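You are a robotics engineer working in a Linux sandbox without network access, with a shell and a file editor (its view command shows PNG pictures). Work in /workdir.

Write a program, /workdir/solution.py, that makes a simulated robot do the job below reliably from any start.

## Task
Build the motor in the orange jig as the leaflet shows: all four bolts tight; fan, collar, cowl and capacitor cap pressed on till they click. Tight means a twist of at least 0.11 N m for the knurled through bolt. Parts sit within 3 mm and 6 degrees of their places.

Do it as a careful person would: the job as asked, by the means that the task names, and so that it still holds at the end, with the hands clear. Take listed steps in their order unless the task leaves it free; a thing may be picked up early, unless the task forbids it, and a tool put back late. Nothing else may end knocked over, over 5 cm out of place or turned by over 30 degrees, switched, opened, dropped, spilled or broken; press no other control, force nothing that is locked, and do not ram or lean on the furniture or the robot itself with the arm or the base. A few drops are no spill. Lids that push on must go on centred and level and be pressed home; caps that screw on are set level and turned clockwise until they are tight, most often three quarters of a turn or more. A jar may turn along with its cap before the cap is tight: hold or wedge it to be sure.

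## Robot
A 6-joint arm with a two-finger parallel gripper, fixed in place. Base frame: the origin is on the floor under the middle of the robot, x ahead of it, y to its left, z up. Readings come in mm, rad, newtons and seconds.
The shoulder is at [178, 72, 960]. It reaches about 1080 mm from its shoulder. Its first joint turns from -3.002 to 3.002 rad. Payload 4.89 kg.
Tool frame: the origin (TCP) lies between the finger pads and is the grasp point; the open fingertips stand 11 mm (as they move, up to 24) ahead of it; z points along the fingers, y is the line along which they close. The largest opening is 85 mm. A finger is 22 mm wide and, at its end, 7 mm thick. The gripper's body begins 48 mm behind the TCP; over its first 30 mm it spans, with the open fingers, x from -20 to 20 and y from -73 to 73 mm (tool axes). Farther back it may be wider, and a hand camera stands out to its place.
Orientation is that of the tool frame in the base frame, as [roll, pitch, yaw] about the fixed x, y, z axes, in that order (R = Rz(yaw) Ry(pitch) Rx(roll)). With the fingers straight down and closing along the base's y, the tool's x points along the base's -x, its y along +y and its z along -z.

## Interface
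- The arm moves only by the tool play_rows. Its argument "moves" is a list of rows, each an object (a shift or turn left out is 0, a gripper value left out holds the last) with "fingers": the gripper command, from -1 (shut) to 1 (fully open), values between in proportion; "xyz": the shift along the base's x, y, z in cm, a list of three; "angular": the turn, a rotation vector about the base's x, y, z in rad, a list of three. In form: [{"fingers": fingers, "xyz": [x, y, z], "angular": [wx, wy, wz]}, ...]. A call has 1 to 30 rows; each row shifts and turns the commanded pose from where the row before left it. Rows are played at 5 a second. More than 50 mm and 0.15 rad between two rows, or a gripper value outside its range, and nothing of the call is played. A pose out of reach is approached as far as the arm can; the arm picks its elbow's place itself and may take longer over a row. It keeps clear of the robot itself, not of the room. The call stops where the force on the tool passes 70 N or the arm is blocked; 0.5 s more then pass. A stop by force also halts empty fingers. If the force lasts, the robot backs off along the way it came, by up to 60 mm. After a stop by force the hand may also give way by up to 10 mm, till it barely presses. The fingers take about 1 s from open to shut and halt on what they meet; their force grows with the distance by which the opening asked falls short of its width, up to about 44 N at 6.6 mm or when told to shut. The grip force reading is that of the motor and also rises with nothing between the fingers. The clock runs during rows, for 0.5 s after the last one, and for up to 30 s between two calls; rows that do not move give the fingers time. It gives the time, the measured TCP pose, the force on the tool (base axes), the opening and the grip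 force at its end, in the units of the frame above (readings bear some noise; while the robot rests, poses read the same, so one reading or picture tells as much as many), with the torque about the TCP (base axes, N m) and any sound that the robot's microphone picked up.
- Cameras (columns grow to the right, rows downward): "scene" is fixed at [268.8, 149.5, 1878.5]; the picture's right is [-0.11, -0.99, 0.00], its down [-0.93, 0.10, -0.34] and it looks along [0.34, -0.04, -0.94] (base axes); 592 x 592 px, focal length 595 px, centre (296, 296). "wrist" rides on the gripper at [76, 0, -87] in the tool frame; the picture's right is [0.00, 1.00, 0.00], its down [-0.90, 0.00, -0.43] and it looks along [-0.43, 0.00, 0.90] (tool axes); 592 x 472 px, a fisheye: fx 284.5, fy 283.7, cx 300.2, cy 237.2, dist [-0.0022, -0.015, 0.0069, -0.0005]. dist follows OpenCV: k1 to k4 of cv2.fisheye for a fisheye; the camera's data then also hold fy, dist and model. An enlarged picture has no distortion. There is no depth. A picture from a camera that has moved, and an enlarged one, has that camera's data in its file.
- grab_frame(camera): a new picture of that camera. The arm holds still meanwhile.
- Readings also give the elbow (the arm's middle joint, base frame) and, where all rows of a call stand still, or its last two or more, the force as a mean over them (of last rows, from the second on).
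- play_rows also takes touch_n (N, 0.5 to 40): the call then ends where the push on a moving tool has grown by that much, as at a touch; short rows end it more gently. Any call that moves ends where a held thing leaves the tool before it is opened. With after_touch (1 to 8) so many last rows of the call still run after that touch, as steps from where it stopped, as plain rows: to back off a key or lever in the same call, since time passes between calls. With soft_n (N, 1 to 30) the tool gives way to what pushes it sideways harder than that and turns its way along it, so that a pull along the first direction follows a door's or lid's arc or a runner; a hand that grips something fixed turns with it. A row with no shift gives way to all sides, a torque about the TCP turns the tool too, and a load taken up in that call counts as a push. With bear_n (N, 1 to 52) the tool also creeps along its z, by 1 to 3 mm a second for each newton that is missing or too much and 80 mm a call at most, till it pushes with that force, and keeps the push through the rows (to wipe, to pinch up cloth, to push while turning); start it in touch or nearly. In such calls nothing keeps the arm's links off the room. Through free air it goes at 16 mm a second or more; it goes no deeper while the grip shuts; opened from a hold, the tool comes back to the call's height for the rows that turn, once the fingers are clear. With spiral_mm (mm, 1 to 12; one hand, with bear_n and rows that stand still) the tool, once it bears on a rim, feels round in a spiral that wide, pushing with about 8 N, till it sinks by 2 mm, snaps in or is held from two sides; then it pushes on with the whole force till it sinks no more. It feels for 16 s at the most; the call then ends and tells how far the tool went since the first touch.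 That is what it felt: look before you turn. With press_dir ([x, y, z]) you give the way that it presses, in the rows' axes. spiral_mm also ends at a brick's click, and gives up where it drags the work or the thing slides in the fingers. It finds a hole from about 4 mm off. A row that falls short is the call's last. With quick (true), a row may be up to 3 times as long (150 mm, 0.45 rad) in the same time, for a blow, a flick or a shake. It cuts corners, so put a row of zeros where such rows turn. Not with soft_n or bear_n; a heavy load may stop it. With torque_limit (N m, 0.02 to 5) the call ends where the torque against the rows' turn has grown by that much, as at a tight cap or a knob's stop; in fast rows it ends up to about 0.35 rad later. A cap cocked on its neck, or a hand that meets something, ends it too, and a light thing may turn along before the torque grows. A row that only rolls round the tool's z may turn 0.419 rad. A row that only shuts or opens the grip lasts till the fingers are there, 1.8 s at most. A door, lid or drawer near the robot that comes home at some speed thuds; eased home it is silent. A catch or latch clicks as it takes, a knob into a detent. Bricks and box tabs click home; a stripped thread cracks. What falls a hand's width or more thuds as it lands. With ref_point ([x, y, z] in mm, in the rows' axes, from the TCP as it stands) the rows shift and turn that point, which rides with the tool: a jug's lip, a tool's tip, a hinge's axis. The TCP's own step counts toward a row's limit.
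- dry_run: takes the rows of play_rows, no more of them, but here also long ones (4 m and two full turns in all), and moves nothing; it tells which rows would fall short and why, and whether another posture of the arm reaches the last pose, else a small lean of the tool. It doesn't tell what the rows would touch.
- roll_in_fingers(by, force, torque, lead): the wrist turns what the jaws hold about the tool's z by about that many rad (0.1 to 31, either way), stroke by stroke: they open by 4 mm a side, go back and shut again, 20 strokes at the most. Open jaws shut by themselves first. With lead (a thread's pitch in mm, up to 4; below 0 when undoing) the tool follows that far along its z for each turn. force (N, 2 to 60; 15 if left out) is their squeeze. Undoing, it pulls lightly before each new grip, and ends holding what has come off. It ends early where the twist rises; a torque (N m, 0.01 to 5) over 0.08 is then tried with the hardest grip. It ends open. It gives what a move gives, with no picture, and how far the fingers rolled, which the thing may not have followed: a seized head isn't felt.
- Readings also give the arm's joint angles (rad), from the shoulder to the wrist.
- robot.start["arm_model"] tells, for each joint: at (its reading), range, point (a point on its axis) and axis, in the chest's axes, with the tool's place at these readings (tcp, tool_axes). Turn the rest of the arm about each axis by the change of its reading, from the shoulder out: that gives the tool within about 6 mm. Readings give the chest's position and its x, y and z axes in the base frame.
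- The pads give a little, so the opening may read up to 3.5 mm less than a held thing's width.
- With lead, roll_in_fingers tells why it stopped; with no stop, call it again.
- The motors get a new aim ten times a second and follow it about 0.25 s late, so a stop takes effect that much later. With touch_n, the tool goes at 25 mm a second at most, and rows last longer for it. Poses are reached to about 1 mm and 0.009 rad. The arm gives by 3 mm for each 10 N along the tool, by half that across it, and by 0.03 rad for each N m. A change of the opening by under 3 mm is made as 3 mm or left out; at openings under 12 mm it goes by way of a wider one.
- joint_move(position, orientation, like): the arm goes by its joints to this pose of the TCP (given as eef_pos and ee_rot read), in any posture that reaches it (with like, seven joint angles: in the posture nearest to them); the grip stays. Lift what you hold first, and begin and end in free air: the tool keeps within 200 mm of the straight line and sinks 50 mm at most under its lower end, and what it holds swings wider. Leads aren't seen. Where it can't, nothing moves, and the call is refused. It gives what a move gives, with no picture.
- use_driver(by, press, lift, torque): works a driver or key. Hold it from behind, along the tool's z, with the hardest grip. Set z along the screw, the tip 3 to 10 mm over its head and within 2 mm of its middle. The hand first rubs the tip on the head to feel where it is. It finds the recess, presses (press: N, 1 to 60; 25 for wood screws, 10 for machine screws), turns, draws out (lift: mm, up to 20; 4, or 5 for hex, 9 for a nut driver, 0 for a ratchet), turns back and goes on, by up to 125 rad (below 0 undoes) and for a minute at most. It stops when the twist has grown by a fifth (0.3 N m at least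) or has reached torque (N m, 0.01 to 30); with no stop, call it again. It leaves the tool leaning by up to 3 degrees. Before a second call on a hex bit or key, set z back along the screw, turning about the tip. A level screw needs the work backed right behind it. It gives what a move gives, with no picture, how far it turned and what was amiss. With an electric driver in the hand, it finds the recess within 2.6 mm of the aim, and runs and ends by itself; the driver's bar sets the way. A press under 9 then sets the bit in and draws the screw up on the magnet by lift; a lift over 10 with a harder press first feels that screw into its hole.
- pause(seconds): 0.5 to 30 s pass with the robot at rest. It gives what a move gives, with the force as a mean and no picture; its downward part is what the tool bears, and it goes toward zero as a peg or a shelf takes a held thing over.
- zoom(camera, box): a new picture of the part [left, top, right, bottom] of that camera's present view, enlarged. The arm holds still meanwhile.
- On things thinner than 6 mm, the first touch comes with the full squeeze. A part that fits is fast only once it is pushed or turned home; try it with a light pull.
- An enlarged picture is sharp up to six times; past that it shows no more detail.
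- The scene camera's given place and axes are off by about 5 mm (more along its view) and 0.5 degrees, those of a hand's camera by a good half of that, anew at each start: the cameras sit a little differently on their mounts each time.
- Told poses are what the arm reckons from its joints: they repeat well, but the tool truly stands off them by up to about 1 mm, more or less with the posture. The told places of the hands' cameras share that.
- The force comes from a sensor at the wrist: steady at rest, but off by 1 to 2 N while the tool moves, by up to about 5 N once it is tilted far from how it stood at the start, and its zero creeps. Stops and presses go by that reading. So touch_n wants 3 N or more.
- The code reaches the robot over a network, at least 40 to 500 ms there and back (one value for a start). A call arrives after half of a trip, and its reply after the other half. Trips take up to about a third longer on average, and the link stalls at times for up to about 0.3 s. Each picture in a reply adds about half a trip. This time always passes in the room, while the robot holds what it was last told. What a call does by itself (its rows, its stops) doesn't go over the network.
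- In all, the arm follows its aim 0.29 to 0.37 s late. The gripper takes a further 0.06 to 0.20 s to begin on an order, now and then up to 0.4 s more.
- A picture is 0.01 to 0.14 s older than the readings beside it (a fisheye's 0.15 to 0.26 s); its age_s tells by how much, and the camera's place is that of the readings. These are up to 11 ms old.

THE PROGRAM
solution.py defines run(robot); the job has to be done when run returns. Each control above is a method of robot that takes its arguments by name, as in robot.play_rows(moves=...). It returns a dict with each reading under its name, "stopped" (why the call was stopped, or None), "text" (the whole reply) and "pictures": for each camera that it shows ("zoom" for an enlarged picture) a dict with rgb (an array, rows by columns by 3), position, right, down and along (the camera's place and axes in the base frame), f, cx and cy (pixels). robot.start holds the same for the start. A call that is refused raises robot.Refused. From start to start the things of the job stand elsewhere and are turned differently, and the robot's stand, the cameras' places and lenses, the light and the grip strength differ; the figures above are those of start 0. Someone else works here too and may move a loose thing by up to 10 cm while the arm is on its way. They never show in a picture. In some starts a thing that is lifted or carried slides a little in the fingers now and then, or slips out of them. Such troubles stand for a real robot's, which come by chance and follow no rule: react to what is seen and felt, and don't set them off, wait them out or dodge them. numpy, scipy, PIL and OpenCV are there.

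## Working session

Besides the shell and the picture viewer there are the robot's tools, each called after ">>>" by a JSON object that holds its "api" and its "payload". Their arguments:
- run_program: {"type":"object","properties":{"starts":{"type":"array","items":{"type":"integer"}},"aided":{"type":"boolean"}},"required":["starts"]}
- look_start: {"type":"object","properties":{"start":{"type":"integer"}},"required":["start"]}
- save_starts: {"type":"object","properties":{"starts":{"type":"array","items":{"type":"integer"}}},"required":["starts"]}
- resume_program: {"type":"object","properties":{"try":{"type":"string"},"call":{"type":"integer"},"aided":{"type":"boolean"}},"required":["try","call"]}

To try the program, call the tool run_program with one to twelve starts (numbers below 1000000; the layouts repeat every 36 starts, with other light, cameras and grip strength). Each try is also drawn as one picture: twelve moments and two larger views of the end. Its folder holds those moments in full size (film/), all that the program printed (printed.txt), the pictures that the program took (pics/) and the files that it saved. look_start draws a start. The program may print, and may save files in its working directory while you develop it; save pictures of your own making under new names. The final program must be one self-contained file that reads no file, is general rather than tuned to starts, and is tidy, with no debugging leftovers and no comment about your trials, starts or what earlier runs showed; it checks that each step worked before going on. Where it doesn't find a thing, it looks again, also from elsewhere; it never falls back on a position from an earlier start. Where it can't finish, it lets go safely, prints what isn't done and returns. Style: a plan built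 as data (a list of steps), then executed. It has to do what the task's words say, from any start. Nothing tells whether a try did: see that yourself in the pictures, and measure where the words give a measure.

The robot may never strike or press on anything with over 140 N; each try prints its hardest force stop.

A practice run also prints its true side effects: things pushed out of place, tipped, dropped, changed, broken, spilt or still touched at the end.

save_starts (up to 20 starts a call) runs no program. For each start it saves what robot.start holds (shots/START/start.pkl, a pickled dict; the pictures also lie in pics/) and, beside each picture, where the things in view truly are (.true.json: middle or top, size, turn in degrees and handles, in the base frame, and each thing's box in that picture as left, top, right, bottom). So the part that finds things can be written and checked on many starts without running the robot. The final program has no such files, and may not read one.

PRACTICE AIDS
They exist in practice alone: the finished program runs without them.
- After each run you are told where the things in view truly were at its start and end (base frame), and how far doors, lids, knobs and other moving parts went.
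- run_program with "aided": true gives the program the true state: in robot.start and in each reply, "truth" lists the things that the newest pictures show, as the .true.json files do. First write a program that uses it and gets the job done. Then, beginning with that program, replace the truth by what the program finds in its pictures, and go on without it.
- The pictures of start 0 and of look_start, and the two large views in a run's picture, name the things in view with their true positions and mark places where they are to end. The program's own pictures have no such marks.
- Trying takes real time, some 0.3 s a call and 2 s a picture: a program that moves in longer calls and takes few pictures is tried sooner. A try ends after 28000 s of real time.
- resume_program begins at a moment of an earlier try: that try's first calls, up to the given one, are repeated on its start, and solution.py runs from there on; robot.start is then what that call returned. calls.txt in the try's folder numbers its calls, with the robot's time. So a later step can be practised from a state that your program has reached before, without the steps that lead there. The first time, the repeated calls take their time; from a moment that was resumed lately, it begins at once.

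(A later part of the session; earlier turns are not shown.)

>>> {"api": "run_program", "payload": {"starts": [13,4,6,2,8,10,12,14,15,17,18,19], "aided": true}}

```text
start 13: the program crashed; ended at 48 s after 28 calls; force stops 0; side effects: none; picture: runs/030_start13/film.png
truly, at the start (base frame, mm): front end shield middle [279.0, 656.0, 749.0], turned 31.0 degrees; ball bearing middle [530.0, 703.0, 744.0], turned 93.0 degrees; teal motor stator middle [367.0, 856.0, 777.0], turned 130.0 degrees; motor rotor middle [508.0, 583.0, 767.0], turned -161.0 degrees; brass spacer sleeve middle [483.0, 479.0, 749.0], turned -41.0 degrees; ball bearing middle [665.0, 656.0, 744.0], turned 155.0 degrees; red fibre washer middle [641.0, 412.0, 755.0], turned -49.0 degrees; rear end shield middle [152.0, 749.0, 750.0], turned -11.0 degrees; white run capacitor middle [432.0, 428.0, 767.0], turned 60.0 degrees; knurled through bolt middle [676.0, 540.0, 790.0], turned -45.0 degrees; knurled through bolt middle [699.0, 518.0, 790.0], turned -45.0 degrees; knurled through bolt middle [721.0, 495.0, 790.0], turned -45.0 degrees; knurled through bolt middle [744.0, 472.0, 790.0], turned -45.0 degrees; white cooling fan middle [757.0, 341.0, 751.0], turned 141.0 degrees; black fan collar middle [749.0, 561.0, 744.0], turned 162.0 degrees; teal fan cowl middle [187.0, 983.0, 769.0], turned 116.0 degrees
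truly, at the end (base frame, mm): front end shield middle [279.0, 656.0, 749.0], turned 31.0 degrees; ball bearing middle [530.0, 703.0, 744.0], turned 93.0 degrees; teal motor stator middle [367.0, 856.0, 777.0], turned 130.0 degrees; motor rotor middle [508.0, 583.0, 767.0], turned -161.0 degrees; brass spacer sleeve middle [483.0, 479.0, 749.0], turned -41.0 degrees; ball bearing middle [665.0, 656.0, 744.0], turned 155.0 degrees; red fibre washer middle [641.0, 412.0, 755.0], turned -49.0 degrees; rear end shield middle [152.0, 749.0, 750.0], turned -11.0 degrees; white run capacitor middle [432.0, 428.0, 767.0], turned 60.0 degrees; knurled through bolt middle [676.0, 540.0, 790.0], turned -45.0 degrees; knurled through bolt middle [699.0, 518.0, 790.0], turned -45.0 degrees; knurled through bolt middle [721.0, 495.0, 790.0], turned -45.0 degrees; knurled through bolt middle [744.0, 472.0, 790.0], turned -45.0 degrees; white cooling fan middle [757.0, 341.0, 751.0], turned 141.0 degrees; black fan collar middle [749.0, 561.0, 744.0], turned 162.0 degrees; teal fan cowl middle [187.0, 983.0, 769.0], turned 116.0 degrees
Traceback (most recent call last):
  File "/workdir/devrun.py", line 77, in run
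    i_job.run(Counted(robot))
    ~~~~~~~~~^^^^^^^^^^^^^^^^
  File "/workdir/src/i_job.py", line 252, in run
    if not job.do(step):
           ~~~~~~^^^^^^
  File "/workdir/src/i_job.py", line 65, in do
    getattr(self, step.action)(step)
    ~~~~~~~~~~~~~~~~~~~~~~~~~~^^^^^^
  File "/workdir/src/i_job.py", line 95, in survey
    self.scout.survey()
    ~~~~~~~~~~~~~~~~~^^
  File "/workdir/src/h_scout.py", line 177, in survey
    self.sweep([Thing(kind, None) for kind in SOUGHT])
    ~~~~~~~~~~^^^^^^^^^^^^^^^^^^^^^^^^^^^^^^^^^^^^^^^^
  File "/workdir/src/h_scout.py", line 164, in sweep
    view = self.scan(apply(bench.frame, [*station, 0]), 390, yaw_of(bench.frame) + turned, sought, sure)
  File "/workdir/src/h_scout.py", line 110, in scan
    found = self.recognise(wide, thing, feet, sure)
  File "/workdir/src/h_scout.py", line 88, in recognise
    for thing.at in self.candidates(wide, thing, feet):
                    ~~~~~~~~~~~~~~~^^^^^^^^^^^^^^^^^^^
  File "/workdir/src/h_scout.py", line 74, in candidates
    postures = [False] * (not shape.slender) + [True] * (shape.slender or thing.astray and bool(shape.toppled))
                                               ~~~~~~~^~~~~~~~~~~~~~~~~~~~~~~~~~~~~~~~~~~~~~~~~~~~~~~~~~~~~~~~~
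TypeError: can't multiply sequence by non-int of type 'numpy.bool'

start 4: the program crashed; ended at 42 s after 25 calls; force stops 0; side effects: none; picture: runs/030_start4/film.png
truly, at the start (base frame, mm): front end shield middle [358.0, 458.0, 749.0], turned 20.0 degrees; ball bearing middle [702.0, 530.0, 744.0], turned -140.0 degrees; teal motor stator middle [371.0, 734.0, 777.0], turned 151.0 degrees; motor rotor middle [591.0, 585.0, 760.0], turned -52.0 degrees; brass spacer sleeve middle [835.0, 381.0, 749.0], turned 102.0 degrees; ball bearing middle [476.0, 388.0, 744.0], turned 152.0 degrees; red fibre washer middle [714.0, 298.0, 755.0], turned -79.0 degrees; rear end shield middle [156.0, 676.0, 750.0], turned -73.0 degrees; white run capacitor middle [675.0, 380.0, 767.0], turned -177.0 degrees; knurled through bolt middle [711.0, 434.0, 790.0], turned -45.0 degrees; knurled through bolt middle [734.0, 412.0, 790.0], turned -45.0 degrees; knurled through bolt middle [757.0, 389.0, 790.0], turned -45.0 degrees; knurled through bolt middle [779.0, 366.0, 790.0], turned -45.0 degrees; white cooling fan middle [448.0, 614.0, 751.0], turned -127.0 degrees; black fan collar middle [570.0, 292.0, 744.0], turned -14.0 degrees; teal fan cowl middle [266.0, 861.0, 769.0], turned 131.0 degrees
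truly, at the end (base frame, mm): front end shield middle [358.0, 458.0, 749.0], turned 20.0 degrees; ball bearing middle [702.0, 530.0, 744.0], turned -140.0 degrees; teal motor stator middle [371.0, 734.0, 777.0], turned 151.0 degrees; motor rotor middle [591.0, 585.0, 760.0], turned -52.0 degrees; brass spacer sleeve middle [835.0, 381.0, 749.0], turned 102.0 degrees; ball bearing middle [476.0, 388.0, 744.0], turned 152.0 degrees; red fibre washer middle [714.0, 298.0, 755.0], turned -79.0 degrees; rear end shield middle [156.0, 676.0, 750.0], turned -73.0 degrees; white run capacitor middle [675.0, 380.0, 767.0], turned -177.0 degrees; knurled through bolt middle [711.0, 434.0, 790.0], turned -45.0 degrees; knurled through bolt middle [734.0, 412.0, 790.0], turned -45.0 degrees; knurled through bolt middle [757.0, 389.0, 790.0], turned -45.0 degrees; knurled through bolt middle [779.0, 366.0, 790.0], turned -45.0 degrees; white cooling fan middle [448.0, 614.0, 751.0], turned -127.0 degrees; black fan collar middle [570.0, 292.0, 744.0], turned -14.0 degrees; teal fan cowl middle [266.0, 861.0, 769.0], turned 131.0 degrees
Traceback (most recent call last):
  File "/workdir/devrun.py", line 77, in run
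    i_job.run(Counted(robot))
    ~~~~~~~~~^^^^^^^^^^^^^^^^
  File "/workdir/src/i_job.py", line 252, in run
    if not job.do(step):
           ~~~~~~^^^^^^
  File "/workdir/src/i_job.py", line 65, in do
    getattr(self, step.action)(step)
    ~~~~~~~~~~~~~~~~~~~~~~~~~~^^^^^^
  File "/workdir/src/i_job.py", line 95, in survey
    self.scout.survey()
    ~~~~~~~~~~~~~~~~~^^
  File "/workdir/src/h_scout.py", line 177, in survey
    self.sweep([Thing(kind, None) for kind in SOUGHT])
    ~~~~~~~~~~^^^^^^^^^^^^^^^^^^^^^^^^^^^^^^^^^^^^^^^^
  File "/workdir/src/h_scout.py", line 164, in sweep
    view = self.scan(apply(bench.frame, [*station, 0]), 390, yaw_of(bench.frame) + turned, sought, sure)
  File "/workdir/src/h_scout.py", line 110, in scan
    found = self.recognise(wide, thing, feet, sure)
  File "/workdir/src/h_scout.py", line 88, in recognise
    for thing.at in self.candidates(wide, thing, feet):
                    ~~~~~~~~~~~~~~~^^^^^^^^^^^^^^^^^^^
  File "/workdir/src/h_scout.py", line 74, in candidates
    postures = [False] * (not shape.slender) + [True] * (shape.slender or thing.astray and bool(shape.toppled))
                                               ~~~~~~~^~~~~~~~~~~~~~~~~~~~~~~~~~~~~~~~~~~~~~~~~~~~~~~~~~~~~~~~~
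TypeError: can't multiply sequence by non-int of type 'numpy.bool'

start 6: the program crashed; ended at 45 s after 26 calls; force stops 0; side effects: none; picture: runs/030_start6/film.png
truly, at the start (base frame, mm): front end shield middle [212.0, 623.0, 749.0], turned -120.0 degrees; ball bearing middle [538.0, 416.0, 744.0], turned -101.0 degrees; teal motor stator middle [460.0, 667.0, 777.0], turned -75.0 degrees; motor rotor middle [485.0, 505.0, 766.0], turned -35.0 degrees; brass spacer sleeve middle [703.0, 152.0, 749.0], turned 98.0 degrees; ball bearing middle [598.0, 473.0, 744.0], turned 0.0 degrees; red fibre washer middle [653.0, 185.0, 755.0], turned -60.0 degrees; rear end shield middle [181.0, 879.0, 750.0], turned -136.0 degrees; white run capacitor middle [678.0, 409.0, 767.0], turned 16.0 degrees; knurled through bolt middle [711.0, 434.0, 790.0], turned -45.0 degrees; knurled through bolt middle [734.0, 412.0, 790.0], turned -45.0 degrees; knurled through bolt middle [757.0, 389.0, 790.0], turned -45.0 degrees; knurled through bolt middle [779.0, 366.0, 790.0], turned -45.0 degrees; white cooling fan middle [646.0, 318.0, 751.0], turned 29.0 degrees; black fan collar middle [583.0, 624.0, 744.0], turned 48.0 degrees; teal fan cowl middle [313.0, 746.0, 769.0], turned -21.0 degrees
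truly, at the end (base frame, mm): front end shield middle [212.0, 623.0, 749.0], turned -120.0 degrees; ball bearing middle [538.0, 416.0, 744.0], turned -101.0 degrees; teal motor stator middle [460.0, 667.0, 777.0], turned -75.0 degrees; motor rotor middle [485.0, 505.0, 766.0], turned -35.0 degrees; brass spacer sleeve middle [703.0, 152.0, 749.0], turned 98.0 degrees; ball bearing middle [598.0, 473.0, 744.0], turned 0.0 degrees; red fibre washer middle [653.0, 185.0, 755.0], turned -60.0 degrees; rear end shield middle [181.0, 879.0, 750.0], turned -136.0 degrees; white run capacitor middle [678.0, 409.0, 767.0], turned 16.0 degrees; knurled through bolt middle [711.0, 434.0, 790.0], turned -45.0 degrees; knurled through bolt middle [734.0, 412.0, 790.0], turned -45.0 degrees; knurled through bolt middle [757.0, 389.0, 790.0], turned -45.0 degrees; knurled through bolt middle [779.0, 366.0, 790.0], turned -45.0 degrees; white cooling fan middle [646.0, 318.0, 751.0], turned 29.0 degrees; black fan collar middle [583.0, 624.0, 744.0], turned 48.0 degrees; teal fan cowl middle [313.0, 746.0, 769.0], turned -21.0 degrees
Traceback (most recent call last):
  File "/workdir/devrun.py", line 77, in run
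    i_job.run(Counted(robot))
    ~~~~~~~~~^^^^^^^^^^^^^^^^
  File "/workdir/src/i_job.py", line 252, in run
    if not job.do(step):
           ~~~~~~^^^^^^
  File "/workdir/src/i_job.py", line 65, in do
    getattr(self, step.action)(step)
    ~~~~~~~~~~~~~~~~~~~~~~~~~~^^^^^^
  File "/workdir/src/i_job.py", line 95, in survey
    self.scout.survey()
    ~~~~~~~~~~~~~~~~~^^
  File "/workdir/src/h_scout.py", line 177, in survey
    self.sweep([Thing(kind, None) for kind in SOUGHT])
    ~~~~~~~~~~^^^^^^^^^^^^^^^^^^^^^^^^^^^^^^^^^^^^^^^^
  File "/workdir/src/h_scout.py", line 164, in sweep
    view = self.scan(apply(bench.frame, [*station, 0]), 390, yaw_of(bench.frame) + turned, sought, sure)
  File "/workdir/src/h_scout.py", line 110, in scan
    found = self.recognise(wide, thing, feet, sure)
  File "/workdir/src/h_scout.py", line 88, in recognise
    for thing.at in self.candidates(wide, thing, feet):
                    ~~~~~~~~~~~~~~~^^^^^^^^^^^^^^^^^^^
  File "/workdir/src/h_scout.py", line 74, in candidates
    postures = [False] * (not shape.slender) + [True] * (shape.slender or thing.astray and bool(shape.toppled))
                                               ~~~~~~~^~~~~~~~~~~~~~~~~~~~~~~~~~~~~~~~~~~~~~~~~~~~~~~~~~~~~~~~~
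TypeError: can't multiply sequence by non-int of type 'numpy.bool'

start 2: the program crashed; ended at 52 s after 27 calls; force stops 0; side effects: none; picture: runs/030_start2/film.png
truly, at the start (base frame, mm): front end shield middle [194.0, 552.0, 749.0], turned -23.0 degrees; ball bearing middle [531.0, 398.0, 744.0], turned -77.0 degrees; teal motor stator middle [368.0, 638.0, 777.0], turned -141.0 degrees; motor rotor middle [756.0, 184.0, 760.0], turned 180.0 degrees; brass spacer sleeve middle [309.0, 378.0, 749.0], turned 90.0 degrees; ball bearing middle [784.0, 491.0, 744.0], turned -70.0 degrees; red fibre washer middle [534.0, 228.0, 755.0], turned -58.0 degrees; rear end shield middle [241.0, 732.0, 750.0], turned 76.0 degrees; white run capacitor middle [440.0, 333.0, 767.0], turned 81.0 degrees; knurled through bolt middle [640.0, 434.0, 790.0], turned -45.0 degrees; knurled through bolt middle [663.0, 412.0, 790.0], turned -45.0 degrees; knurled through bolt middle [686.0, 389.0, 790.0], turned -45.0 degrees; knurled through bolt middle [708.0, 367.0, 790.0], turned -45.0 degrees; white cooling fan middle [617.0, 309.0, 751.0], turned 14.0 degrees; black fan collar middle [501.0, 646.0, 744.0], turned -86.0 degrees; teal fan cowl middle [207.0, 937.0, 769.0], turned 51.0 degrees
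truly, at the end (base frame, mm): front end shield middle [194.0, 552.0, 749.0], turned -23.0 degrees; ball bearing middle [531.0, 398.0, 744.0], turned -77.0 degrees; teal motor stator middle [368.0, 638.0, 777.0], turned -141.0 degrees; motor rotor middle [756.0, 184.0, 760.0], turned 180.0 degrees; brass spacer sleeve middle [309.0, 378.0, 749.0], turned 90.0 degrees; ball bearing middle [784.0, 491.0, 744.0], turned -70.0 degrees; red fibre washer middle [534.0, 228.0, 755.0], turned -58.0 degrees; rear end shield middle [241.0, 732.0, 750.0], turned 76.0 degrees; white run capacitor middle [440.0, 333.0, 767.0], turned 81.0 degrees; knurled through bolt middle [640.0, 434.0, 790.0], turned -45.0 degrees; knurled through bolt middle [663.0, 412.0, 790.0], turned -45.0 degrees; knurled through bolt middle [686.0, 389.0, 790.0], turned -45.0 degrees; knurled through bolt middle [708.0, 367.0, 790.0], turned -45.0 degrees; white cooling fan middle [617.0, 309.0, 751.0], turned 14.0 degrees; black fan collar middle [501.0, 646.0, 744.0], turned -86.0 degrees; teal fan cowl middle [207.0, 937.0, 769.0], turned 51.0 degrees
Traceback (most recent call last):
  File "/workdir/devrun.py", line 77, in run
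    i_job.run(Counted(robot))
    ~~~~~~~~~^^^^^^^^^^^^^^^^
  File "/workdir/src/i_job.py", line 252, in run
    if not job.do(step):
           ~~~~~~^^^^^^
  File "/workdir/src/i_job.py", line 65, in do
    getattr(self, step.action)(step)
    ~~~~~~~~~~~~~~~~~~~~~~~~~~^^^^^^
  File "/workdir/src/i_job.py", line 95, in survey
    self.scout.survey()
    ~~~~~~~~~~~~~~~~~^^
  File "/workdir/src/h_scout.py", line 177, in survey
    self.sweep([Thing(kind, None) for kind in SOUGHT])
    ~~~~~~~~~~^^^^^^^^^^^^^^^^^^^^^^^^^^^^^^^^^^^^^^^^
  File "/workdir/src/h_scout.py", line 164, in sweep
    view = self.scan(apply(bench.frame, [*station, 0]), 390, yaw_of(bench.frame) + turned, sought, sure)
  File "/workdir/src/h_scout.py", line 110, in scan
    found = self.recognise(wide, thing, feet, sure)
  File "/workdir/src/h_scout.py", line 88, in recognise
    for thing.at in self.candidates(wide, thing, feet):
                    ~~~~~~~~~~~~~~~^^^^^^^^^^^^^^^^^^^
  File "/workdir/src/h_scout.py", line 74, in candidates
    postures = [False] * (not shape.slender) + [True] * (shape.slender or thing.astray and bool(shape.toppled))
                                               ~~~~~~~^~~~~~~~~~~~~~~~~~~~~~~~~~~~~~~~~~~~~~~~~~~~~~~~~~~~~~~~~
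TypeError: can't multiply sequence by non-int of type 'numpy.bool'

start 8: the program crashed; ended at 49 s after 30 calls; force stops 0; side effects: none; picture: runs/030_start8/film.png
truly, at the start (base frame, mm): front end shield middle [455.0, 592.0, 749.0], turned -18.0 degrees; ball bearing middle [726.0, 348.0, 744.0], turned -161.0 degrees; teal motor stator middle [537.0, 713.0, 777.0], turned -62.0 degrees; motor rotor middle [536.0, 381.0, 760.0], turned -178.0 degrees; brass spacer sleeve middle [684.0, 539.0, 749.0], turned 141.0 degrees; ball bearing middle [660.0, 308.0, 744.0], turned -70.0 degrees; red fibre washer middle [785.0, 226.0, 755.0], turned -56.0 degrees; rear end shield middle [307.0, 668.0, 750.0], turned 169.0 degrees; white run capacitor middle [416.0, 428.0, 767.0], turned -88.0 degrees; knurled through bolt middle [782.0, 434.0, 790.0], turned -45.0 degrees; knurled through bolt middle [805.0, 412.0, 790.0], turned -45.0 degrees; knurled through bolt middle [827.0, 389.0, 790.0], turned -45.0 degrees; knurled through bolt middle [850.0, 366.0, 790.0], turned -45.0 degrees; white cooling fan middle [858.0, 177.0, 751.0], turned -42.0 degrees; black fan collar middle [784.0, 356.0, 744.0], turned 47.0 degrees; teal fan cowl middle [360.0, 821.0, 769.0], turned 132.0 degrees
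truly, at the end (base frame, mm): front end shield middle [455.0, 592.0, 749.0], turned -18.0 degrees; ball bearing middle [726.0, 348.0, 744.0], turned -161.0 degrees; teal motor stator middle [537.0, 713.0, 777.0], turned -62.0 degrees; motor rotor middle [536.0, 381.0, 760.0], turned -178.0 degrees; brass spacer sleeve middle [684.0, 539.0, 749.0], turned 141.0 degrees; ball bearing middle [660.0, 308.0, 744.0], turned -70.0 degrees; red fibre washer middle [785.0, 226.0, 755.0], turned -56.0 degrees; rear end shield middle [307.0, 668.0, 750.0], turned 169.0 degrees; white run capacitor middle [416.0, 428.0, 767.0], turned -88.0 degrees; knurled through bolt middle [782.0, 434.0, 790.0], turned -45.0 degrees; knurled through bolt middle [805.0, 412.0, 790.0], turned -45.0 degrees; knurled through bolt middle [827.0, 389.0, 790.0], turned -45.0 degrees; knurled through bolt middle [850.0, 366.0, 790.0], turned -45.0 degrees; white cooling fan middle [858.0, 177.0, 751.0], turned -42.0 degrees; black fan collar middle [784.0, 356.0, 744.0], turned 47.0 degrees; teal fan cowl middle [360.0, 821.0, 769.0], turned 132.0 degrees
Traceback (most recent call last):
  File "/workdir/devrun.py", line 77, in run
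    i_job.run(Counted(robot))
    ~~~~~~~~~^^^^^^^^^^^^^^^^
  File "/workdir/src/i_job.py", line 252, in run
    if not job.do(step):
           ~~~~~~^^^^^^
  File "/workdir/src/i_job.py", line 65, in do
    getattr(self, step.action)(step)
    ~~~~~~~~~~~~~~~~~~~~~~~~~~^^^^^^
  File "/workdir/src/i_job.py", line 95, in survey
    self.scout.survey()
    ~~~~~~~~~~~~~~~~~^^
  File "/workdir/src/h_scout.py", line 177, in survey
    self.sweep([Thing(kind, None) for kind in SOUGHT])
    ~~~~~~~~~~^^^^^^^^^^^^^^^^^^^^^^^^^^^^^^^^^^^^^^^^
  File "/workdir/src/h_scout.py", line 164, in sweep
    view = self.scan(apply(bench.frame, [*station, 0]), 390, yaw_of(bench.frame) + turned, sought, sure)
  File "/workdir/src/h_scout.py", line 110, in scan
    found = self.recognise(wide, thing, feet, sure)
  File "/workdir/src/h_scout.py", line 88, in recognise
    for thing.at in self.candidates(wide, thing, feet):
                    ~~~~~~~~~~~~~~~^^^^^^^^^^^^^^^^^^^
  File "/workdir/src/h_scout.py", line 74, in candidates
    postures = [False] * (not shape.slender) + [True] * (shape.slender or thing.astray and bool(shape.toppled))
                                               ~~~~~~~^~~~~~~~~~~~~~~~~~~~~~~~~~~~~~~~~~~~~~~~~~~~~~~~~~~~~~~~~
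TypeError: can't multiply sequence by non-int of type 'numpy.bool'

start 10: the program crashed; ended at 55 s after 29 calls; force stops 0; side effects: none; picture: runs/030_start10/film.png
truly, at the start (base frame, mm): front end shield middle [158.0, 565.0, 749.0], turned 116.0 degrees; ball bearing middle [347.0, 474.0, 744.0], turned 18.0 degrees; teal motor stator middle [309.0, 636.0, 777.0], turned 26.0 degrees; motor rotor middle [695.0, 202.0, 760.0], turned 80.0 degrees; brass spacer sleeve middle [492.0, 257.0, 749.0], turned 124.0 degrees; ball bearing middle [593.0, 284.0, 744.0], turned 98.0 degrees; red fibre washer middle [572.0, 172.0, 755.0], turned -50.0 degrees; rear end shield middle [83.0, 733.0, 750.0], turned -84.0 degrees; white run capacitor middle [630.0, 323.0, 767.0], turned 91.0 degrees; knurled through bolt middle [641.0, 434.0, 790.0], turned -45.0 degrees; knurled through bolt middle [663.0, 412.0, 790.0], turned -45.0 degrees; knurled through bolt middle [686.0, 389.0, 790.0], turned -45.0 degrees; knurled through bolt middle [709.0, 366.0, 790.0], turned -45.0 degrees; white cooling fan middle [391.0, 387.0, 751.0], turned 150.0 degrees; black fan collar middle [657.0, 519.0, 744.0], turned 38.0 degrees; teal fan cowl middle [359.0, 874.0, 769.0], turned -128.0 degrees
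truly, at the end (base frame, mm): front end shield middle [158.0, 565.0, 749.0], turned 116.0 degrees; ball bearing middle [347.0, 474.0, 744.0], turned 18.0 degrees; teal motor stator middle [309.0, 636.0, 777.0], turned 26.0 degrees; motor rotor middle [695.0, 202.0, 760.0], turned 80.0 degrees; brass spacer sleeve middle [492.0, 257.0, 749.0], turned 124.0 degrees; ball bearing middle [593.0, 284.0, 744.0], turned 98.0 degrees; red fibre washer middle [572.0, 172.0, 755.0], turned -50.0 degrees; rear end shield middle [83.0, 733.0, 750.0], turned -84.0 degrees; white run capacitor middle [630.0, 323.0, 767.0], turned 91.0 degrees; knurled through bolt middle [641.0, 434.0, 790.0], turned -45.0 degrees; knurled through bolt middle [663.0, 412.0, 790.0], turned -45.0 degrees; knurled through bolt middle [686.0, 389.0, 790.0], turned -45.0 degrees; knurled through bolt middle [709.0, 366.0, 790.0], turned -45.0 degrees; white cooling fan middle [391.0, 387.0, 751.0], turned 150.0 degrees; black fan collar middle [657.0, 519.0, 744.0], turned 38.0 degrees; teal fan cowl middle [359.0, 874.0, 769.0], turned -128.0 degrees
Traceback (most recent call last):
  File "/workdir/devrun.py", line 77, in run
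    i_job.run(Counted(robot))
    ~~~~~~~~~^^^^^^^^^^^^^^^^
  File "/workdir/src/i_job.py", line 252, in run
    if not job.do(step):
           ~~~~~~^^^^^^
  File "/workdir/src/i_job.py", line 65, in do
    getattr(self, step.action)(step)
    ~~~~~~~~~~~~~~~~~~~~~~~~~~^^^^^^
  File "/workdir/src/i_job.py", line 95, in survey
    self.scout.survey()
    ~~~~~~~~~~~~~~~~~^^
  File "/workdir/src/h_scout.py", line 177, in survey
    self.sweep([Thing(kind, None) for kind in SOUGHT])
    ~~~~~~~~~~^^^^^^^^^^^^^^^^^^^^^^^^^^^^^^^^^^^^^^^^
  File "/workdir/src/h_scout.py", line 164, in sweep
    view = self.scan(apply(bench.frame, [*station, 0]), 390, yaw_of(bench.frame) + turned, sought, sure)
  File "/workdir/src/h_scout.py", line 110, in scan
    found = self.recognise(wide, thing, feet, sure)
  File "/workdir/src/h_scout.py", line 88, in recognise
    for thing.at in self.candidates(wide, thing, feet):
                    ~~~~~~~~~~~~~~~^^^^^^^^^^^^^^^^^^^
  File "/workdir/src/h_scout.py", line 74, in candidates
    postures = [False] * (not shape.slender) + [True] * (shape.slender or thing.astray and bool(shape.toppled))
                                               ~~~~~~~^~~~~~~~~~~~~~~~~~~~~~~~~~~~~~~~~~~~~~~~~~~~~~~~~~~~~~~~~
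TypeError: can't multiply sequence by non-int of type 'numpy.bool'

start 12: the program crashed; ended at 47 s after 30 calls; force stops 0; side effects: none; picture: runs/030_start12/film.png
truly, at the start (base frame, mm): front end shield middle [405.0, 464.0, 749.0], turned 33.0 degrees; ball bearing middle [811.0, 211.0, 744.0], turned 20.0 degrees; teal motor stator middle [464.0, 631.0, 777.0], turned 13.0 degrees; motor rotor middle [616.0, 433.0, 760.0], turned -33.0 degrees; brass spacer sleeve middle [643.0, 88.0, 749.0], turned -50.0 degrees; ball bearing middle [858.0, 487.0, 744.0], turned -86.0 degrees; red fibre washer middle [687.0, 158.0, 755.0], turned -68.0 degrees; rear end shield middle [256.0, 628.0, 750.0], turned -128.0 degrees; white run capacitor middle [741.0, 260.0, 767.0], turned 178.0 degrees; knurled through bolt middle [747.0, 399.0, 790.0], turned -45.0 degrees; knurled through bolt middle [769.0, 376.0, 790.0], turned -45.0 degrees; knurled through bolt middle [792.0, 354.0, 790.0], turned -45.0 degrees; knurled through bolt middle [815.0, 331.0, 790.0], turned -45.0 degrees; white cooling fan middle [530.0, 305.0, 751.0], turned 82.0 degrees; black fan collar middle [790.0, 459.0, 744.0], turned -3.0 degrees; teal fan cowl middle [167.0, 736.0, 769.0], turned 126.0 degrees
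truly, at the end (base frame, mm): front end shield middle [405.0, 464.0, 749.0], turned 33.0 degrees; ball bearing middle [811.0, 211.0, 744.0], turned 20.0 degrees; teal motor stator middle [464.0, 631.0, 777.0], turned 13.0 degrees; motor rotor middle [616.0, 433.0, 760.0], turned -33.0 degrees; brass spacer sleeve middle [643.0, 88.0, 749.0], turned -50.0 degrees; ball bearing middle [858.0, 487.0, 744.0], turned -86.0 degrees; red fibre washer middle [687.0, 158.0, 755.0], turned -68.0 degrees; rear end shield middle [256.0, 628.0, 750.0], turned -128.0 degrees; white run capacitor middle [741.0, 260.0, 767.0], turned 178.0 degrees; knurled through bolt middle [747.0, 399.0, 790.0], turned -45.0 degrees; knurled through bolt middle [769.0, 376.0, 790.0], turned -45.0 degrees; knurled through bolt middle [792.0, 354.0, 790.0], turned -45.0 degrees; knurled through bolt middle [815.0, 331.0, 790.0], turned -45.0 degrees; white cooling fan middle [530.0, 305.0, 751.0], turned 82.0 degrees; black fan collar middle [790.0, 459.0, 744.0], turned -3.0 degrees; teal fan cowl middle [167.0, 736.0, 769.0], turned 126.0 degrees
Traceback (most recent call last):
  File "/workdir/devrun.py", line 77, in run
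    i_job.run(Counted(robot))
    ~~~~~~~~~^^^^^^^^^^^^^^^^
  File "/workdir/src/i_job.py", line 252, in run
    if not job.do(step):
           ~~~~~~^^^^^^
  File "/workdir/src/i_job.py", line 65, in do
    getattr(self, step.action)(step)
    ~~~~~~~~~~~~~~~~~~~~~~~~~~^^^^^^
  File "/workdir/src/i_job.py", line 95, in survey
    self.scout.survey()
    ~~~~~~~~~~~~~~~~~^^
  File "/workdir/src/h_scout.py", line 177, in survey
    self.sweep([Thing(kind, None) for kind in SOUGHT])
    ~~~~~~~~~~^^^^^^^^^^^^^^^^^^^^^^^^^^^^^^^^^^^^^^^^
  File "/workdir/src/h_scout.py", line 164, in sweep
    view = self.scan(apply(bench.frame, [*station, 0]), 390, yaw_of(bench.frame) + turned, sought, sure)
  File "/workdir/src/h_scout.py", line 110, in scan
    found = self.recognise(wide, thing, feet, sure)
  File "/workdir/src/h_scout.py", line 88, in recognise
    for thing.at in self.candidates(wide, thing, feet):
                    ~~~~~~~~~~~~~~~^^^^^^^^^^^^^^^^^^^
  File "/workdir/src/h_scout.py", line 74, in candidates
    postures = [False] * (not shape.slender) + [True] * (shape.slender or thing.astray and bool(shape.toppled))
                                               ~~~~~~~^~~~~~~~~~~~~~~~~~~~~~~~~~~~~~~~~~~~~~~~~~~~~~~~~~~~~~~~~
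TypeError: can't multiply sequence by non-int of type 'numpy.bool'

start 14: the program crashed; ended at 44 s after 26 calls; force stops 0; side effects: none; picture: runs/030_start14/film.png
truly, at the start (base frame, mm): front end shield middle [404.0, 578.0, 749.0], turned 85.0 degrees; ball bearing middle [435.0, 458.0, 744.0], turned -131.0 degrees; teal motor stator middle [462.0, 812.0, 777.0], turned 134.0 degrees; motor rotor middle [553.0, 451.0, 760.0], turned -139.0 degrees; brass spacer sleeve middle [840.0, 375.0, 749.0], turned -86.0 degrees; ball bearing middle [530.0, 383.0, 744.0], turned -128.0 degrees; red fibre washer middle [678.0, 364.0, 755.0], turned -19.0 degrees; rear end shield middle [205.0, 774.0, 750.0], turned -15.0 degrees; white run capacitor middle [660.0, 488.0, 767.0], turned 70.0 degrees; knurled through bolt middle [747.0, 540.0, 790.0], turned -45.0 degrees; knurled through bolt middle [769.0, 518.0, 790.0], turned -45.0 degrees; knurled through bolt middle [792.0, 495.0, 790.0], turned -45.0 degrees; knurled through bolt middle [815.0, 472.0, 790.0], turned -45.0 degrees; white cooling fan middle [762.0, 285.0, 751.0], turned 133.0 degrees; black fan collar middle [767.0, 409.0, 744.0], turned 73.0 degrees; teal fan cowl middle [333.0, 958.0, 769.0], turned -165.0 degrees
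truly, at the end (base frame, mm): front end shield middle [404.0, 578.0, 749.0], turned 85.0 degrees; ball bearing middle [435.0, 458.0, 744.0], turned -131.0 degrees; teal motor stator middle [462.0, 812.0, 777.0], turned 134.0 degrees; motor rotor middle [553.0, 451.0, 760.0], turned -139.0 degrees; brass spacer sleeve middle [840.0, 375.0, 749.0], turned -86.0 degrees; ball bearing middle [530.0, 383.0, 744.0], turned -128.0 degrees; red fibre washer middle [678.0, 364.0, 755.0], turned -19.0 degrees; rear end shield middle [205.0, 774.0, 750.0], turned -15.0 degrees; white run capacitor middle [660.0, 488.0, 767.0], turned 70.0 degrees; knurled through bolt middle [747.0, 540.0, 790.0], turned -45.0 degrees; knurled through bolt middle [769.0, 518.0, 790.0], turned -45.0 degrees; knurled through bolt middle [792.0, 495.0, 790.0], turned -45.0 degrees; knurled through bolt middle [815.0, 472.0, 790.0], turned -45.0 degrees; white cooling fan middle [762.0, 285.0, 751.0], turned 133.0 degrees; black fan collar middle [767.0, 409.0, 744.0], turned 73.0 degrees; teal fan cowl middle [333.0, 958.0, 769.0], turned -165.0 degrees
Traceback (most recent call last):
  File "/workdir/devrun.py", line 77, in run
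    i_job.run(Counted(robot))
    ~~~~~~~~~^^^^^^^^^^^^^^^^
  File "/workdir/src/i_job.py", line 252, in run
    if not job.do(step):
           ~~~~~~^^^^^^
  File "/workdir/src/i_job.py", line 65, in do
    getattr(self, step.action)(step)
    ~~~~~~~~~~~~~~~~~~~~~~~~~~^^^^^^
  File "/workdir/src/i_job.py", line 95, in survey
    self.scout.survey()
    ~~~~~~~~~~~~~~~~~^^
  File "/workdir/src/h_scout.py", line 177, in survey
    self.sweep([Thing(kind, None) for kind in SOUGHT])
    ~~~~~~~~~~^^^^^^^^^^^^^^^^^^^^^^^^^^^^^^^^^^^^^^^^
  File "/workdir/src/h_scout.py", line 164, in sweep
    view = self.scan(apply(bench.frame, [*station, 0]), 390, yaw_of(bench.frame) + turned, sought, sure)
  File "/workdir/src/h_scout.py", line 110, in scan
    found = self.recognise(wide, thing, feet, sure)
  File "/workdir/src/h_scout.py", line 88, in recognise
    for thing.at in self.candidates(wide, thing, feet):
                    ~~~~~~~~~~~~~~~^^^^^^^^^^^^^^^^^^^
  File "/workdir/src/h_scout.py", line 74, in candidates
    postures = [False] * (not shape.slender) + [True] * (shape.slender or thing.astray and bool(shape.toppled))
                                               ~~~~~~~^~~~~~~~~~~~~~~~~~~~~~~~~~~~~~~~~~~~~~~~~~~~~~~~~~~~~~~~~
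TypeError: can't multiply sequence by non-int of type 'numpy.bool'

start 15: the program crashed; ended at 47 s after 27 calls; force stops 0; side effects: none; picture: runs/030_start15/film.png
truly, at the start (base frame, mm): front end shield middle [372.0, 636.0, 749.0], turned -149.0 degrees; ball bearing middle [647.0, 701.0, 744.0], turned 57.0 degrees; teal motor stator middle [448.0, 829.0, 777.0], turned 54.0 degrees; motor rotor middle [601.0, 432.0, 760.0], turned 117.0 degrees; brass spacer sleeve middle [648.0, 385.0, 749.0], turned 49.0 degrees; ball bearing middle [716.0, 435.0, 744.0], turned 31.0 degrees; red fibre washer middle [712.0, 285.0, 755.0], turned -18.0 degrees; rear end shield middle [272.0, 729.0, 750.0], turned -114.0 degrees; white run capacitor middle [620.0, 652.0, 767.0], turned -160.0 degrees; knurled through bolt middle [782.0, 505.0, 790.0], turned -45.0 degrees; knurled through bolt middle [805.0, 482.0, 790.0], turned -45.0 degrees; knurled through bolt middle [827.0, 460.0, 790.0], turned -45.0 degrees; knurled through bolt middle [850.0, 437.0, 790.0], turned -45.0 degrees; white cooling fan middle [437.0, 543.0, 751.0], turned -70.0 degrees; black fan collar middle [464.0, 430.0, 744.0], turned -135.0 degrees; teal fan cowl middle [345.0, 948.0, 769.0], turned 100.0 degrees
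truly, at the end (base frame, mm): front end shield middle [372.0, 636.0, 749.0], turned -149.0 degrees; ball bearing middle [647.0, 701.0, 744.0], turned 57.0 degrees; teal motor stator middle [448.0, 829.0, 777.0], turned 54.0 degrees; motor rotor middle [601.0, 432.0, 760.0], turned 117.0 degrees; brass spacer sleeve middle [648.0, 385.0, 749.0], turned 49.0 degrees; ball bearing middle [716.0, 435.0, 744.0], turned 31.0 degrees; red fibre washer middle [712.0, 285.0, 755.0], turned -18.0 degrees; rear end shield middle [272.0, 729.0, 750.0], turned -114.0 degrees; white run capacitor middle [620.0, 652.0, 767.0], turned -160.0 degrees; knurled through bolt middle [782.0, 505.0, 790.0], turned -45.0 degrees; knurled through bolt middle [805.0, 482.0, 790.0], turned -45.0 degrees; knurled through bolt middle [827.0, 460.0, 790.0], turned -45.0 degrees; knurled through bolt middle [850.0, 437.0, 790.0], turned -45.0 degrees; white cooling fan middle [437.0, 543.0, 751.0], turned -70.0 degrees; black fan collar middle [464.0, 430.0, 744.0], turned -135.0 degrees; teal fan cowl middle [345.0, 948.0, 769.0], turned 100.0 degrees
Traceback (most recent call last):
  File "/workdir/devrun.py", line 77, in run
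    i_job.run(Counted(robot))
    ~~~~~~~~~^^^^^^^^^^^^^^^^
  File "/workdir/src/i_job.py", line 252, in run
    if not job.do(step):
           ~~~~~~^^^^^^
  File "/workdir/src/i_job.py", line 65, in do
    getattr(self, step.action)(step)
    ~~~~~~~~~~~~~~~~~~~~~~~~~~^^^^^^
  File "/workdir/src/i_job.py", line 95, in survey
    self.scout.survey()
    ~~~~~~~~~~~~~~~~~^^
  File "/workdir/src/h_scout.py", line 177, in survey
    self.sweep([Thing(kind, None) for kind in SOUGHT])
    ~~~~~~~~~~^^^^^^^^^^^^^^^^^^^^^^^^^^^^^^^^^^^^^^^^
  File "/workdir/src/h_scout.py", line 164, in sweep
    view = self.scan(apply(bench.frame, [*station, 0]), 390, yaw_of(bench.frame) + turned, sought, sure)
  File "/workdir/src/h_scout.py", line 110, in scan
    found = self.recognise(wide, thing, feet, sure)
  File "/workdir/src/h_scout.py", line 88, in recognise
    for thing.at in self.candidates(wide, thing, feet):
                    ~~~~~~~~~~~~~~~^^^^^^^^^^^^^^^^^^^
  File "/workdir/src/h_scout.py", line 74, in candidates
    postures = [False] * (not shape.slender) + [True] * (shape.slender or thing.astray and bool(shape.toppled))
                                               ~~~~~~~^~~~~~~~~~~~~~~~~~~~~~~~~~~~~~~~~~~~~~~~~~~~~~~~~~~~~~~~~
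TypeError: can't multiply sequence by non-int of type 'numpy.bool'

start 17: the program crashed; ended at 58 s after 27 calls; force stops 0; side effects: none; picture: runs/030_start17/film.png
truly, at the start (base frame, mm): front end shield middle [614.0, 425.0, 749.0], turned 25.0 degrees; ball bearing middle [438.0, 622.0, 744.0], turned -26.0 degrees; teal motor stator middle [558.0, 696.0, 777.0], turned 73.0 degrees; motor rotor middle [670.0, 323.0, 760.0], turned 135.0 degrees; brass spacer sleeve middle [756.0, 390.0, 749.0], turned -152.0 degrees; ball bearing middle [762.0, 152.0, 744.0], turned 13.0 degrees; red fibre washer middle [702.0, 246.0, 755.0], turned -50.0 degrees; rear end shield middle [332.0, 694.0, 750.0], turned 54.0 degrees; white run capacitor middle [806.0, 217.0, 767.0], turned 135.0 degrees; knurled through bolt middle [817.0, 470.0, 790.0], turned -45.0 degrees; knurled through bolt middle [840.0, 447.0, 790.0], turned -45.0 degrees; knurled through bolt middle [863.0, 425.0, 790.0], turned -45.0 degrees; knurled through bolt middle [885.0, 402.0, 790.0], turned -45.0 degrees; white cooling fan middle [715.0, 590.0, 751.0], turned 10.0 degrees; black fan collar middle [947.0, 500.0, 744.0], turned 98.0 degrees; teal fan cowl middle [512.0, 907.0, 769.0], turned -134.0 degrees
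truly, at the end (base frame, mm): front end shield middle [614.0, 425.0, 749.0], turned 25.0 degrees; ball bearing middle [438.0, 622.0, 744.0], turned -26.0 degrees; teal motor stator middle [558.0, 696.0, 777.0], turned 73.0 degrees; motor rotor middle [670.0, 323.0, 760.0], turned 135.0 degrees; brass spacer sleeve middle [756.0, 390.0, 749.0], turned -152.0 degrees; ball bearing middle [762.0, 152.0, 744.0], turned 13.0 degrees; red fibre washer middle [702.0, 246.0, 755.0], turned -50.0 degrees; rear end shield middle [332.0, 694.0, 750.0], turned 54.0 degrees; white run capacitor middle [806.0, 217.0, 767.0], turned 135.0 degrees; knurled through bolt middle [817.0, 470.0, 790.0], turned -45.0 degrees; knurled through bolt middle [840.0, 447.0, 790.0], turned -45.0 degrees; knurled through bolt middle [863.0, 425.0, 790.0], turned -45.0 degrees; knurled through bolt middle [885.0, 402.0, 790.0], turned -45.0 degrees; white cooling fan middle [715.0, 590.0, 751.0], turned 10.0 degrees; black fan collar middle [947.0, 500.0, 744.0], turned 98.0 degrees; teal fan cowl middle [512.0, 907.0, 769.0], turned -134.0 degrees
Traceback (most recent call last):
  File "/workdir/devrun.py", line 77, in run
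    i_job.run(Counted(robot))
    ~~~~~~~~~^^^^^^^^^^^^^^^^
  File "/workdir/src/i_job.py", line 252, in run
    if not job.do(step):
           ~~~~~~^^^^^^
  File "/workdir/src/i_job.py", line 65, in do
    getattr(self, step.action)(step)
    ~~~~~~~~~~~~~~~~~~~~~~~~~~^^^^^^
  File "/workdir/src/i_job.py", line 95, in survey
    self.scout.survey()
    ~~~~~~~~~~~~~~~~~^^
  File "/workdir/src/h_scout.py", line 177, in survey
    self.sweep([Thing(kind, None) for kind in SOUGHT])
    ~~~~~~~~~~^^^^^^^^^^^^^^^^^^^^^^^^^^^^^^^^^^^^^^^^
  File "/workdir/src/h_scout.py", line 164, in sweep
    view = self.scan(apply(bench.frame, [*station, 0]), 390, yaw_of(bench.frame) + turned, sought, sure)
  File "/workdir/src/h_scout.py", line 110, in scan
    found = self.recognise(wide, thing, feet, sure)
  File "/workdir/src/h_scout.py", line 88, in recognise
    for thing.at in self.candidates(wide, thing, feet):
                    ~~~~~~~~~~~~~~~^^^^^^^^^^^^^^^^^^^
  File "/workdir/src/h_scout.py", line 74, in candidates
    postures = [False] * (not shape.slender) + [True] * (shape.slender or thing.astray and bool(shape.toppled))
                                               ~~~~~~~^~~~~~~~~~~~~~~~~~~~~~~~~~~~~~~~~~~~~~~~~~~~~~~~~~~~~~~~~
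TypeError: can't multiply sequence by non-int of type 'numpy.bool'

start 18: the program crashed; ended at 44 s after 23 calls; force stops 0; side effects: none; picture: runs/030_start18/film.png
truly, at the start (base frame, mm): front end shield middle [437.0, 507.0, 749.0], turned -89.0 degrees; ball bearing middle [807.0, 288.0, 744.0], turned -131.0 degrees; teal motor stator middle [459.0, 710.0, 777.0], turned 73.0 degrees; motor rotor middle [666.0, 259.0, 760.0], turned 65.0 degrees; brass spacer sleeve middle [914.0, 262.0, 749.0], turned -128.0 degrees; ball bearing middle [788.0, 523.0, 744.0], turned 53.0 degrees; red fibre washer middle [722.0, 219.0, 755.0], turned -48.0 degrees; rear end shield middle [303.0, 600.0, 750.0], turned -97.0 degrees; white run capacitor middle [680.0, 565.0, 767.0], turned -129.0 degrees; knurled through bolt middle [817.0, 399.0, 790.0], turned -45.0 degrees; knurled through bolt middle [840.0, 376.0, 790.0], turned -45.0 degrees; knurled through bolt middle [863.0, 354.0, 790.0], turned -45.0 degrees; knurled through bolt middle [885.0, 331.0, 790.0], turned -45.0 degrees; white cooling fan middle [681.0, 420.0, 751.0], turned 7.0 degrees; black fan collar middle [739.0, 347.0, 744.0], turned 46.0 degrees; teal fan cowl middle [332.0, 822.0, 769.0], turned -12.0 degrees
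truly, at the end (base frame, mm): front end shield middle [437.0, 507.0, 749.0], turned -89.0 degrees; ball bearing middle [807.0, 288.0, 744.0], turned -131.0 degrees; teal motor stator middle [459.0, 710.0, 777.0], turned 73.0 degrees; motor rotor middle [666.0, 259.0, 760.0], turned 65.0 degrees; brass spacer sleeve middle [914.0, 262.0, 749.0], turned -128.0 degrees; ball bearing middle [788.0, 523.0, 744.0], turned 53.0 degrees; red fibre washer middle [722.0, 219.0, 755.0], turned -48.0 degrees; rear end shield middle [303.0, 600.0, 750.0], turned -97.0 degrees; white run capacitor middle [680.0, 565.0, 767.0], turned -129.0 degrees; knurled through bolt middle [817.0, 399.0, 790.0], turned -45.0 degrees; knurled through bolt middle [840.0, 376.0, 790.0], turned -45.0 degrees; knurled through bolt middle [863.0, 354.0, 790.0], turned -45.0 degrees; knurled through bolt middle [885.0, 331.0, 790.0], turned -45.0 degrees; white cooling fan middle [681.0, 420.0, 751.0], turned 7.0 degrees; black fan collar middle [739.0, 347.0, 744.0], turned 46.0 degrees; teal fan cowl middle [332.0, 822.0, 769.0], turned -12.0 degrees
Traceback (most recent call last):
  File "/workdir/devrun.py", line 77, in run
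    i_job.run(Counted(robot))
    ~~~~~~~~~^^^^^^^^^^^^^^^^
  File "/workdir/src/i_job.py", line 252, in run
    if not job.do(step):
           ~~~~~~^^^^^^
  File "/workdir/src/i_job.py", line 65, in do
    getattr(self, step.action)(step)
    ~~~~~~~~~~~~~~~~~~~~~~~~~~^^^^^^
  File "/workdir/src/i_job.py", line 95, in survey
    self.scout.survey()
    ~~~~~~~~~~~~~~~~~^^
  File "/workdir/src/h_scout.py", line 177, in survey
    self.sweep([Thing(kind, None) for kind in SOUGHT])
    ~~~~~~~~~~^^^^^^^^^^^^^^^^^^^^^^^^^^^^^^^^^^^^^^^^
  File "/workdir/src/h_scout.py", line 164, in sweep
    view = self.scan(apply(bench.frame, [*station, 0]), 390, yaw_of(bench.frame) + turned, sought, sure)
  File "/workdir/src/h_scout.py", line 110, in scan
    found = self.recognise(wide, thing, feet, sure)
  File "/workdir/src/h_scout.py", line 88, in recognise
    for thing.at in self.candidates(wide, thing, feet):
                    ~~~~~~~~~~~~~~~^^^^^^^^^^^^^^^^^^^
  File "/workdir/src/h_scout.py", line 74, in candidates
    postures = [False] * (not shape.slender) + [True] * (shape.slender or thing.astray and bool(shape.toppled))
                                               ~~~~~~~^~~~~~~~~~~~~~~~~~~~~~~~~~~~~~~~~~~~~~~~~~~~~~~~~~~~~~~~~
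TypeError: can't multiply sequence by non-int of type 'numpy.bool'

start 19: the program crashed; ended at 55 s after 28 calls; force stops 0; side effects: none; picture: runs/030_start19/film.png
truly, at the start (base frame, mm): front end shield middle [599.0, -48.0, 749.0], turned 7.0 degrees; ball bearing middle [656.0, -522.0, 744.0], turned 107.0 degrees; teal motor stator middle [780.0, -96.0, 777.0], turned 132.0 degrees; motor rotor middle [634.0, -282.0, 760.0], turned -94.0 degrees; brass spacer sleeve middle [693.0, -254.0, 749.0], turned 59.0 degrees; ball bearing middle [686.0, -405.0, 744.0], turned -127.0 degrees; red fibre washer middle [506.0, -494.0, 755.0], turned -66.0 degrees; rear end shield middle [601.0, 111.0, 750.0], turned -150.0 degrees; white run capacitor middle [623.0, -451.0, 767.0], turned 15.0 degrees; knurled through bolt middle [760.0, -396.0, 790.0], turned -90.0 degrees; knurled through bolt middle [760.0, -428.0, 790.0], turned -90.0 degrees; knurled through bolt middle [760.0, -460.0, 790.0], turned -90.0 degrees; knurled through bolt middle [760.0, -492.0, 790.0], turned -90.0 degrees; white cooling fan middle [548.0, -193.0, 751.0], turned -79.0 degrees; black fan collar middle [631.0, -367.0, 744.0], turned 83.0 degrees; teal fan cowl middle [851.0, 153.0, 769.0], turned -85.0 degrees
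truly, at the end (base frame, mm): front end shield middle [599.0, -48.0, 749.0], turned 7.0 degrees; ball bearing middle [656.0, -522.0, 744.0], turned 107.0 degrees; teal motor stator middle [780.0, -96.0, 777.0], turned 132.0 degrees; motor rotor middle [634.0, -282.0, 760.0], turned -94.0 degrees; brass spacer sleeve middle [693.0, -254.0, 749.0], turned 59.0 degrees; ball bearing middle [686.0, -405.0, 744.0], turned -127.0 degrees; red fibre washer middle [506.0, -494.0, 755.0], turned -66.0 degrees; rear end shield middle [601.0, 111.0, 750.0], turned -150.0 degrees; white run capacitor middle [623.0, -451.0, 767.0], turned 15.0 degrees; knurled through bolt middle [760.0, -396.0, 790.0], turned -90.0 degrees; knurled through bolt middle [760.0, -428.0, 790.0], turned -90.0 degrees; knurled through bolt middle [760.0, -460.0, 790.0], turned -90.0 degrees; knurled through bolt middle [760.0, -492.0, 790.0], turned -90.0 degrees; white cooling fan middle [548.0, -193.0, 751.0], turned -79.0 degrees; black fan collar middle [631.0, -367.0, 744.0], turned 83.0 degrees; teal fan cowl middle [851.0, 153.0, 769.0], turned -85.0 degrees
Traceback (most recent call last):
  File "/workdir/devrun.py", line 77, in run
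    i_job.run(Counted(robot))
    ~~~~~~~~~^^^^^^^^^^^^^^^^
  File "/workdir/src/i_job.py", line 252, in run
    if not job.do(step):
           ~~~~~~^^^^^^
  File "/workdir/src/i_job.py", line 65, in do
    getattr(self, step.action)(step)
    ~~~~~~~~~~~~~~~~~~~~~~~~~~^^^^^^
  File "/workdir/src/i_job.py", line 95, in survey
    self.scout.survey()
    ~~~~~~~~~~~~~~~~~^^
  File "/workdir/src/h_scout.py", line 177, in survey
    self.sweep([Thing(kind, None) for kind in SOUGHT])
    ~~~~~~~~~~^^^^^^^^^^^^^^^^^^^^^^^^^^^^^^^^^^^^^^^^
  File "/workdir/src/h_scout.py", line 164, in sweep
    view = self.scan(apply(bench.frame, [*station, 0]), 390, yaw_of(bench.frame) + turned, sought, sure)
  File "/workdir/src/h_scout.py", line 110, in scan
    found = self.recognise(wide, thing, feet, sure)
  File "/workdir/src/h_scout.py", line 88, in recognise
    for thing.at in self.candidates(wide, thing, feet):
                    ~~~~~~~~~~~~~~~^^^^^^^^^^^^^^^^^^^
  File "/workdir/src/h_scout.py", line 74, in candidates
    postures = [False] * (not shape.slender) + [True] * (shape.slender or thing.astray and bool(shape.toppled))
                                               ~~~~~~~^~~~~~~~~~~~~~~~~~~~~~~~~~~~~~~~~~~~~~~~~~~~~~~~~~~~~~~~~
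TypeError: can't multiply sequence by non-int of type 'numpy.bool'
```

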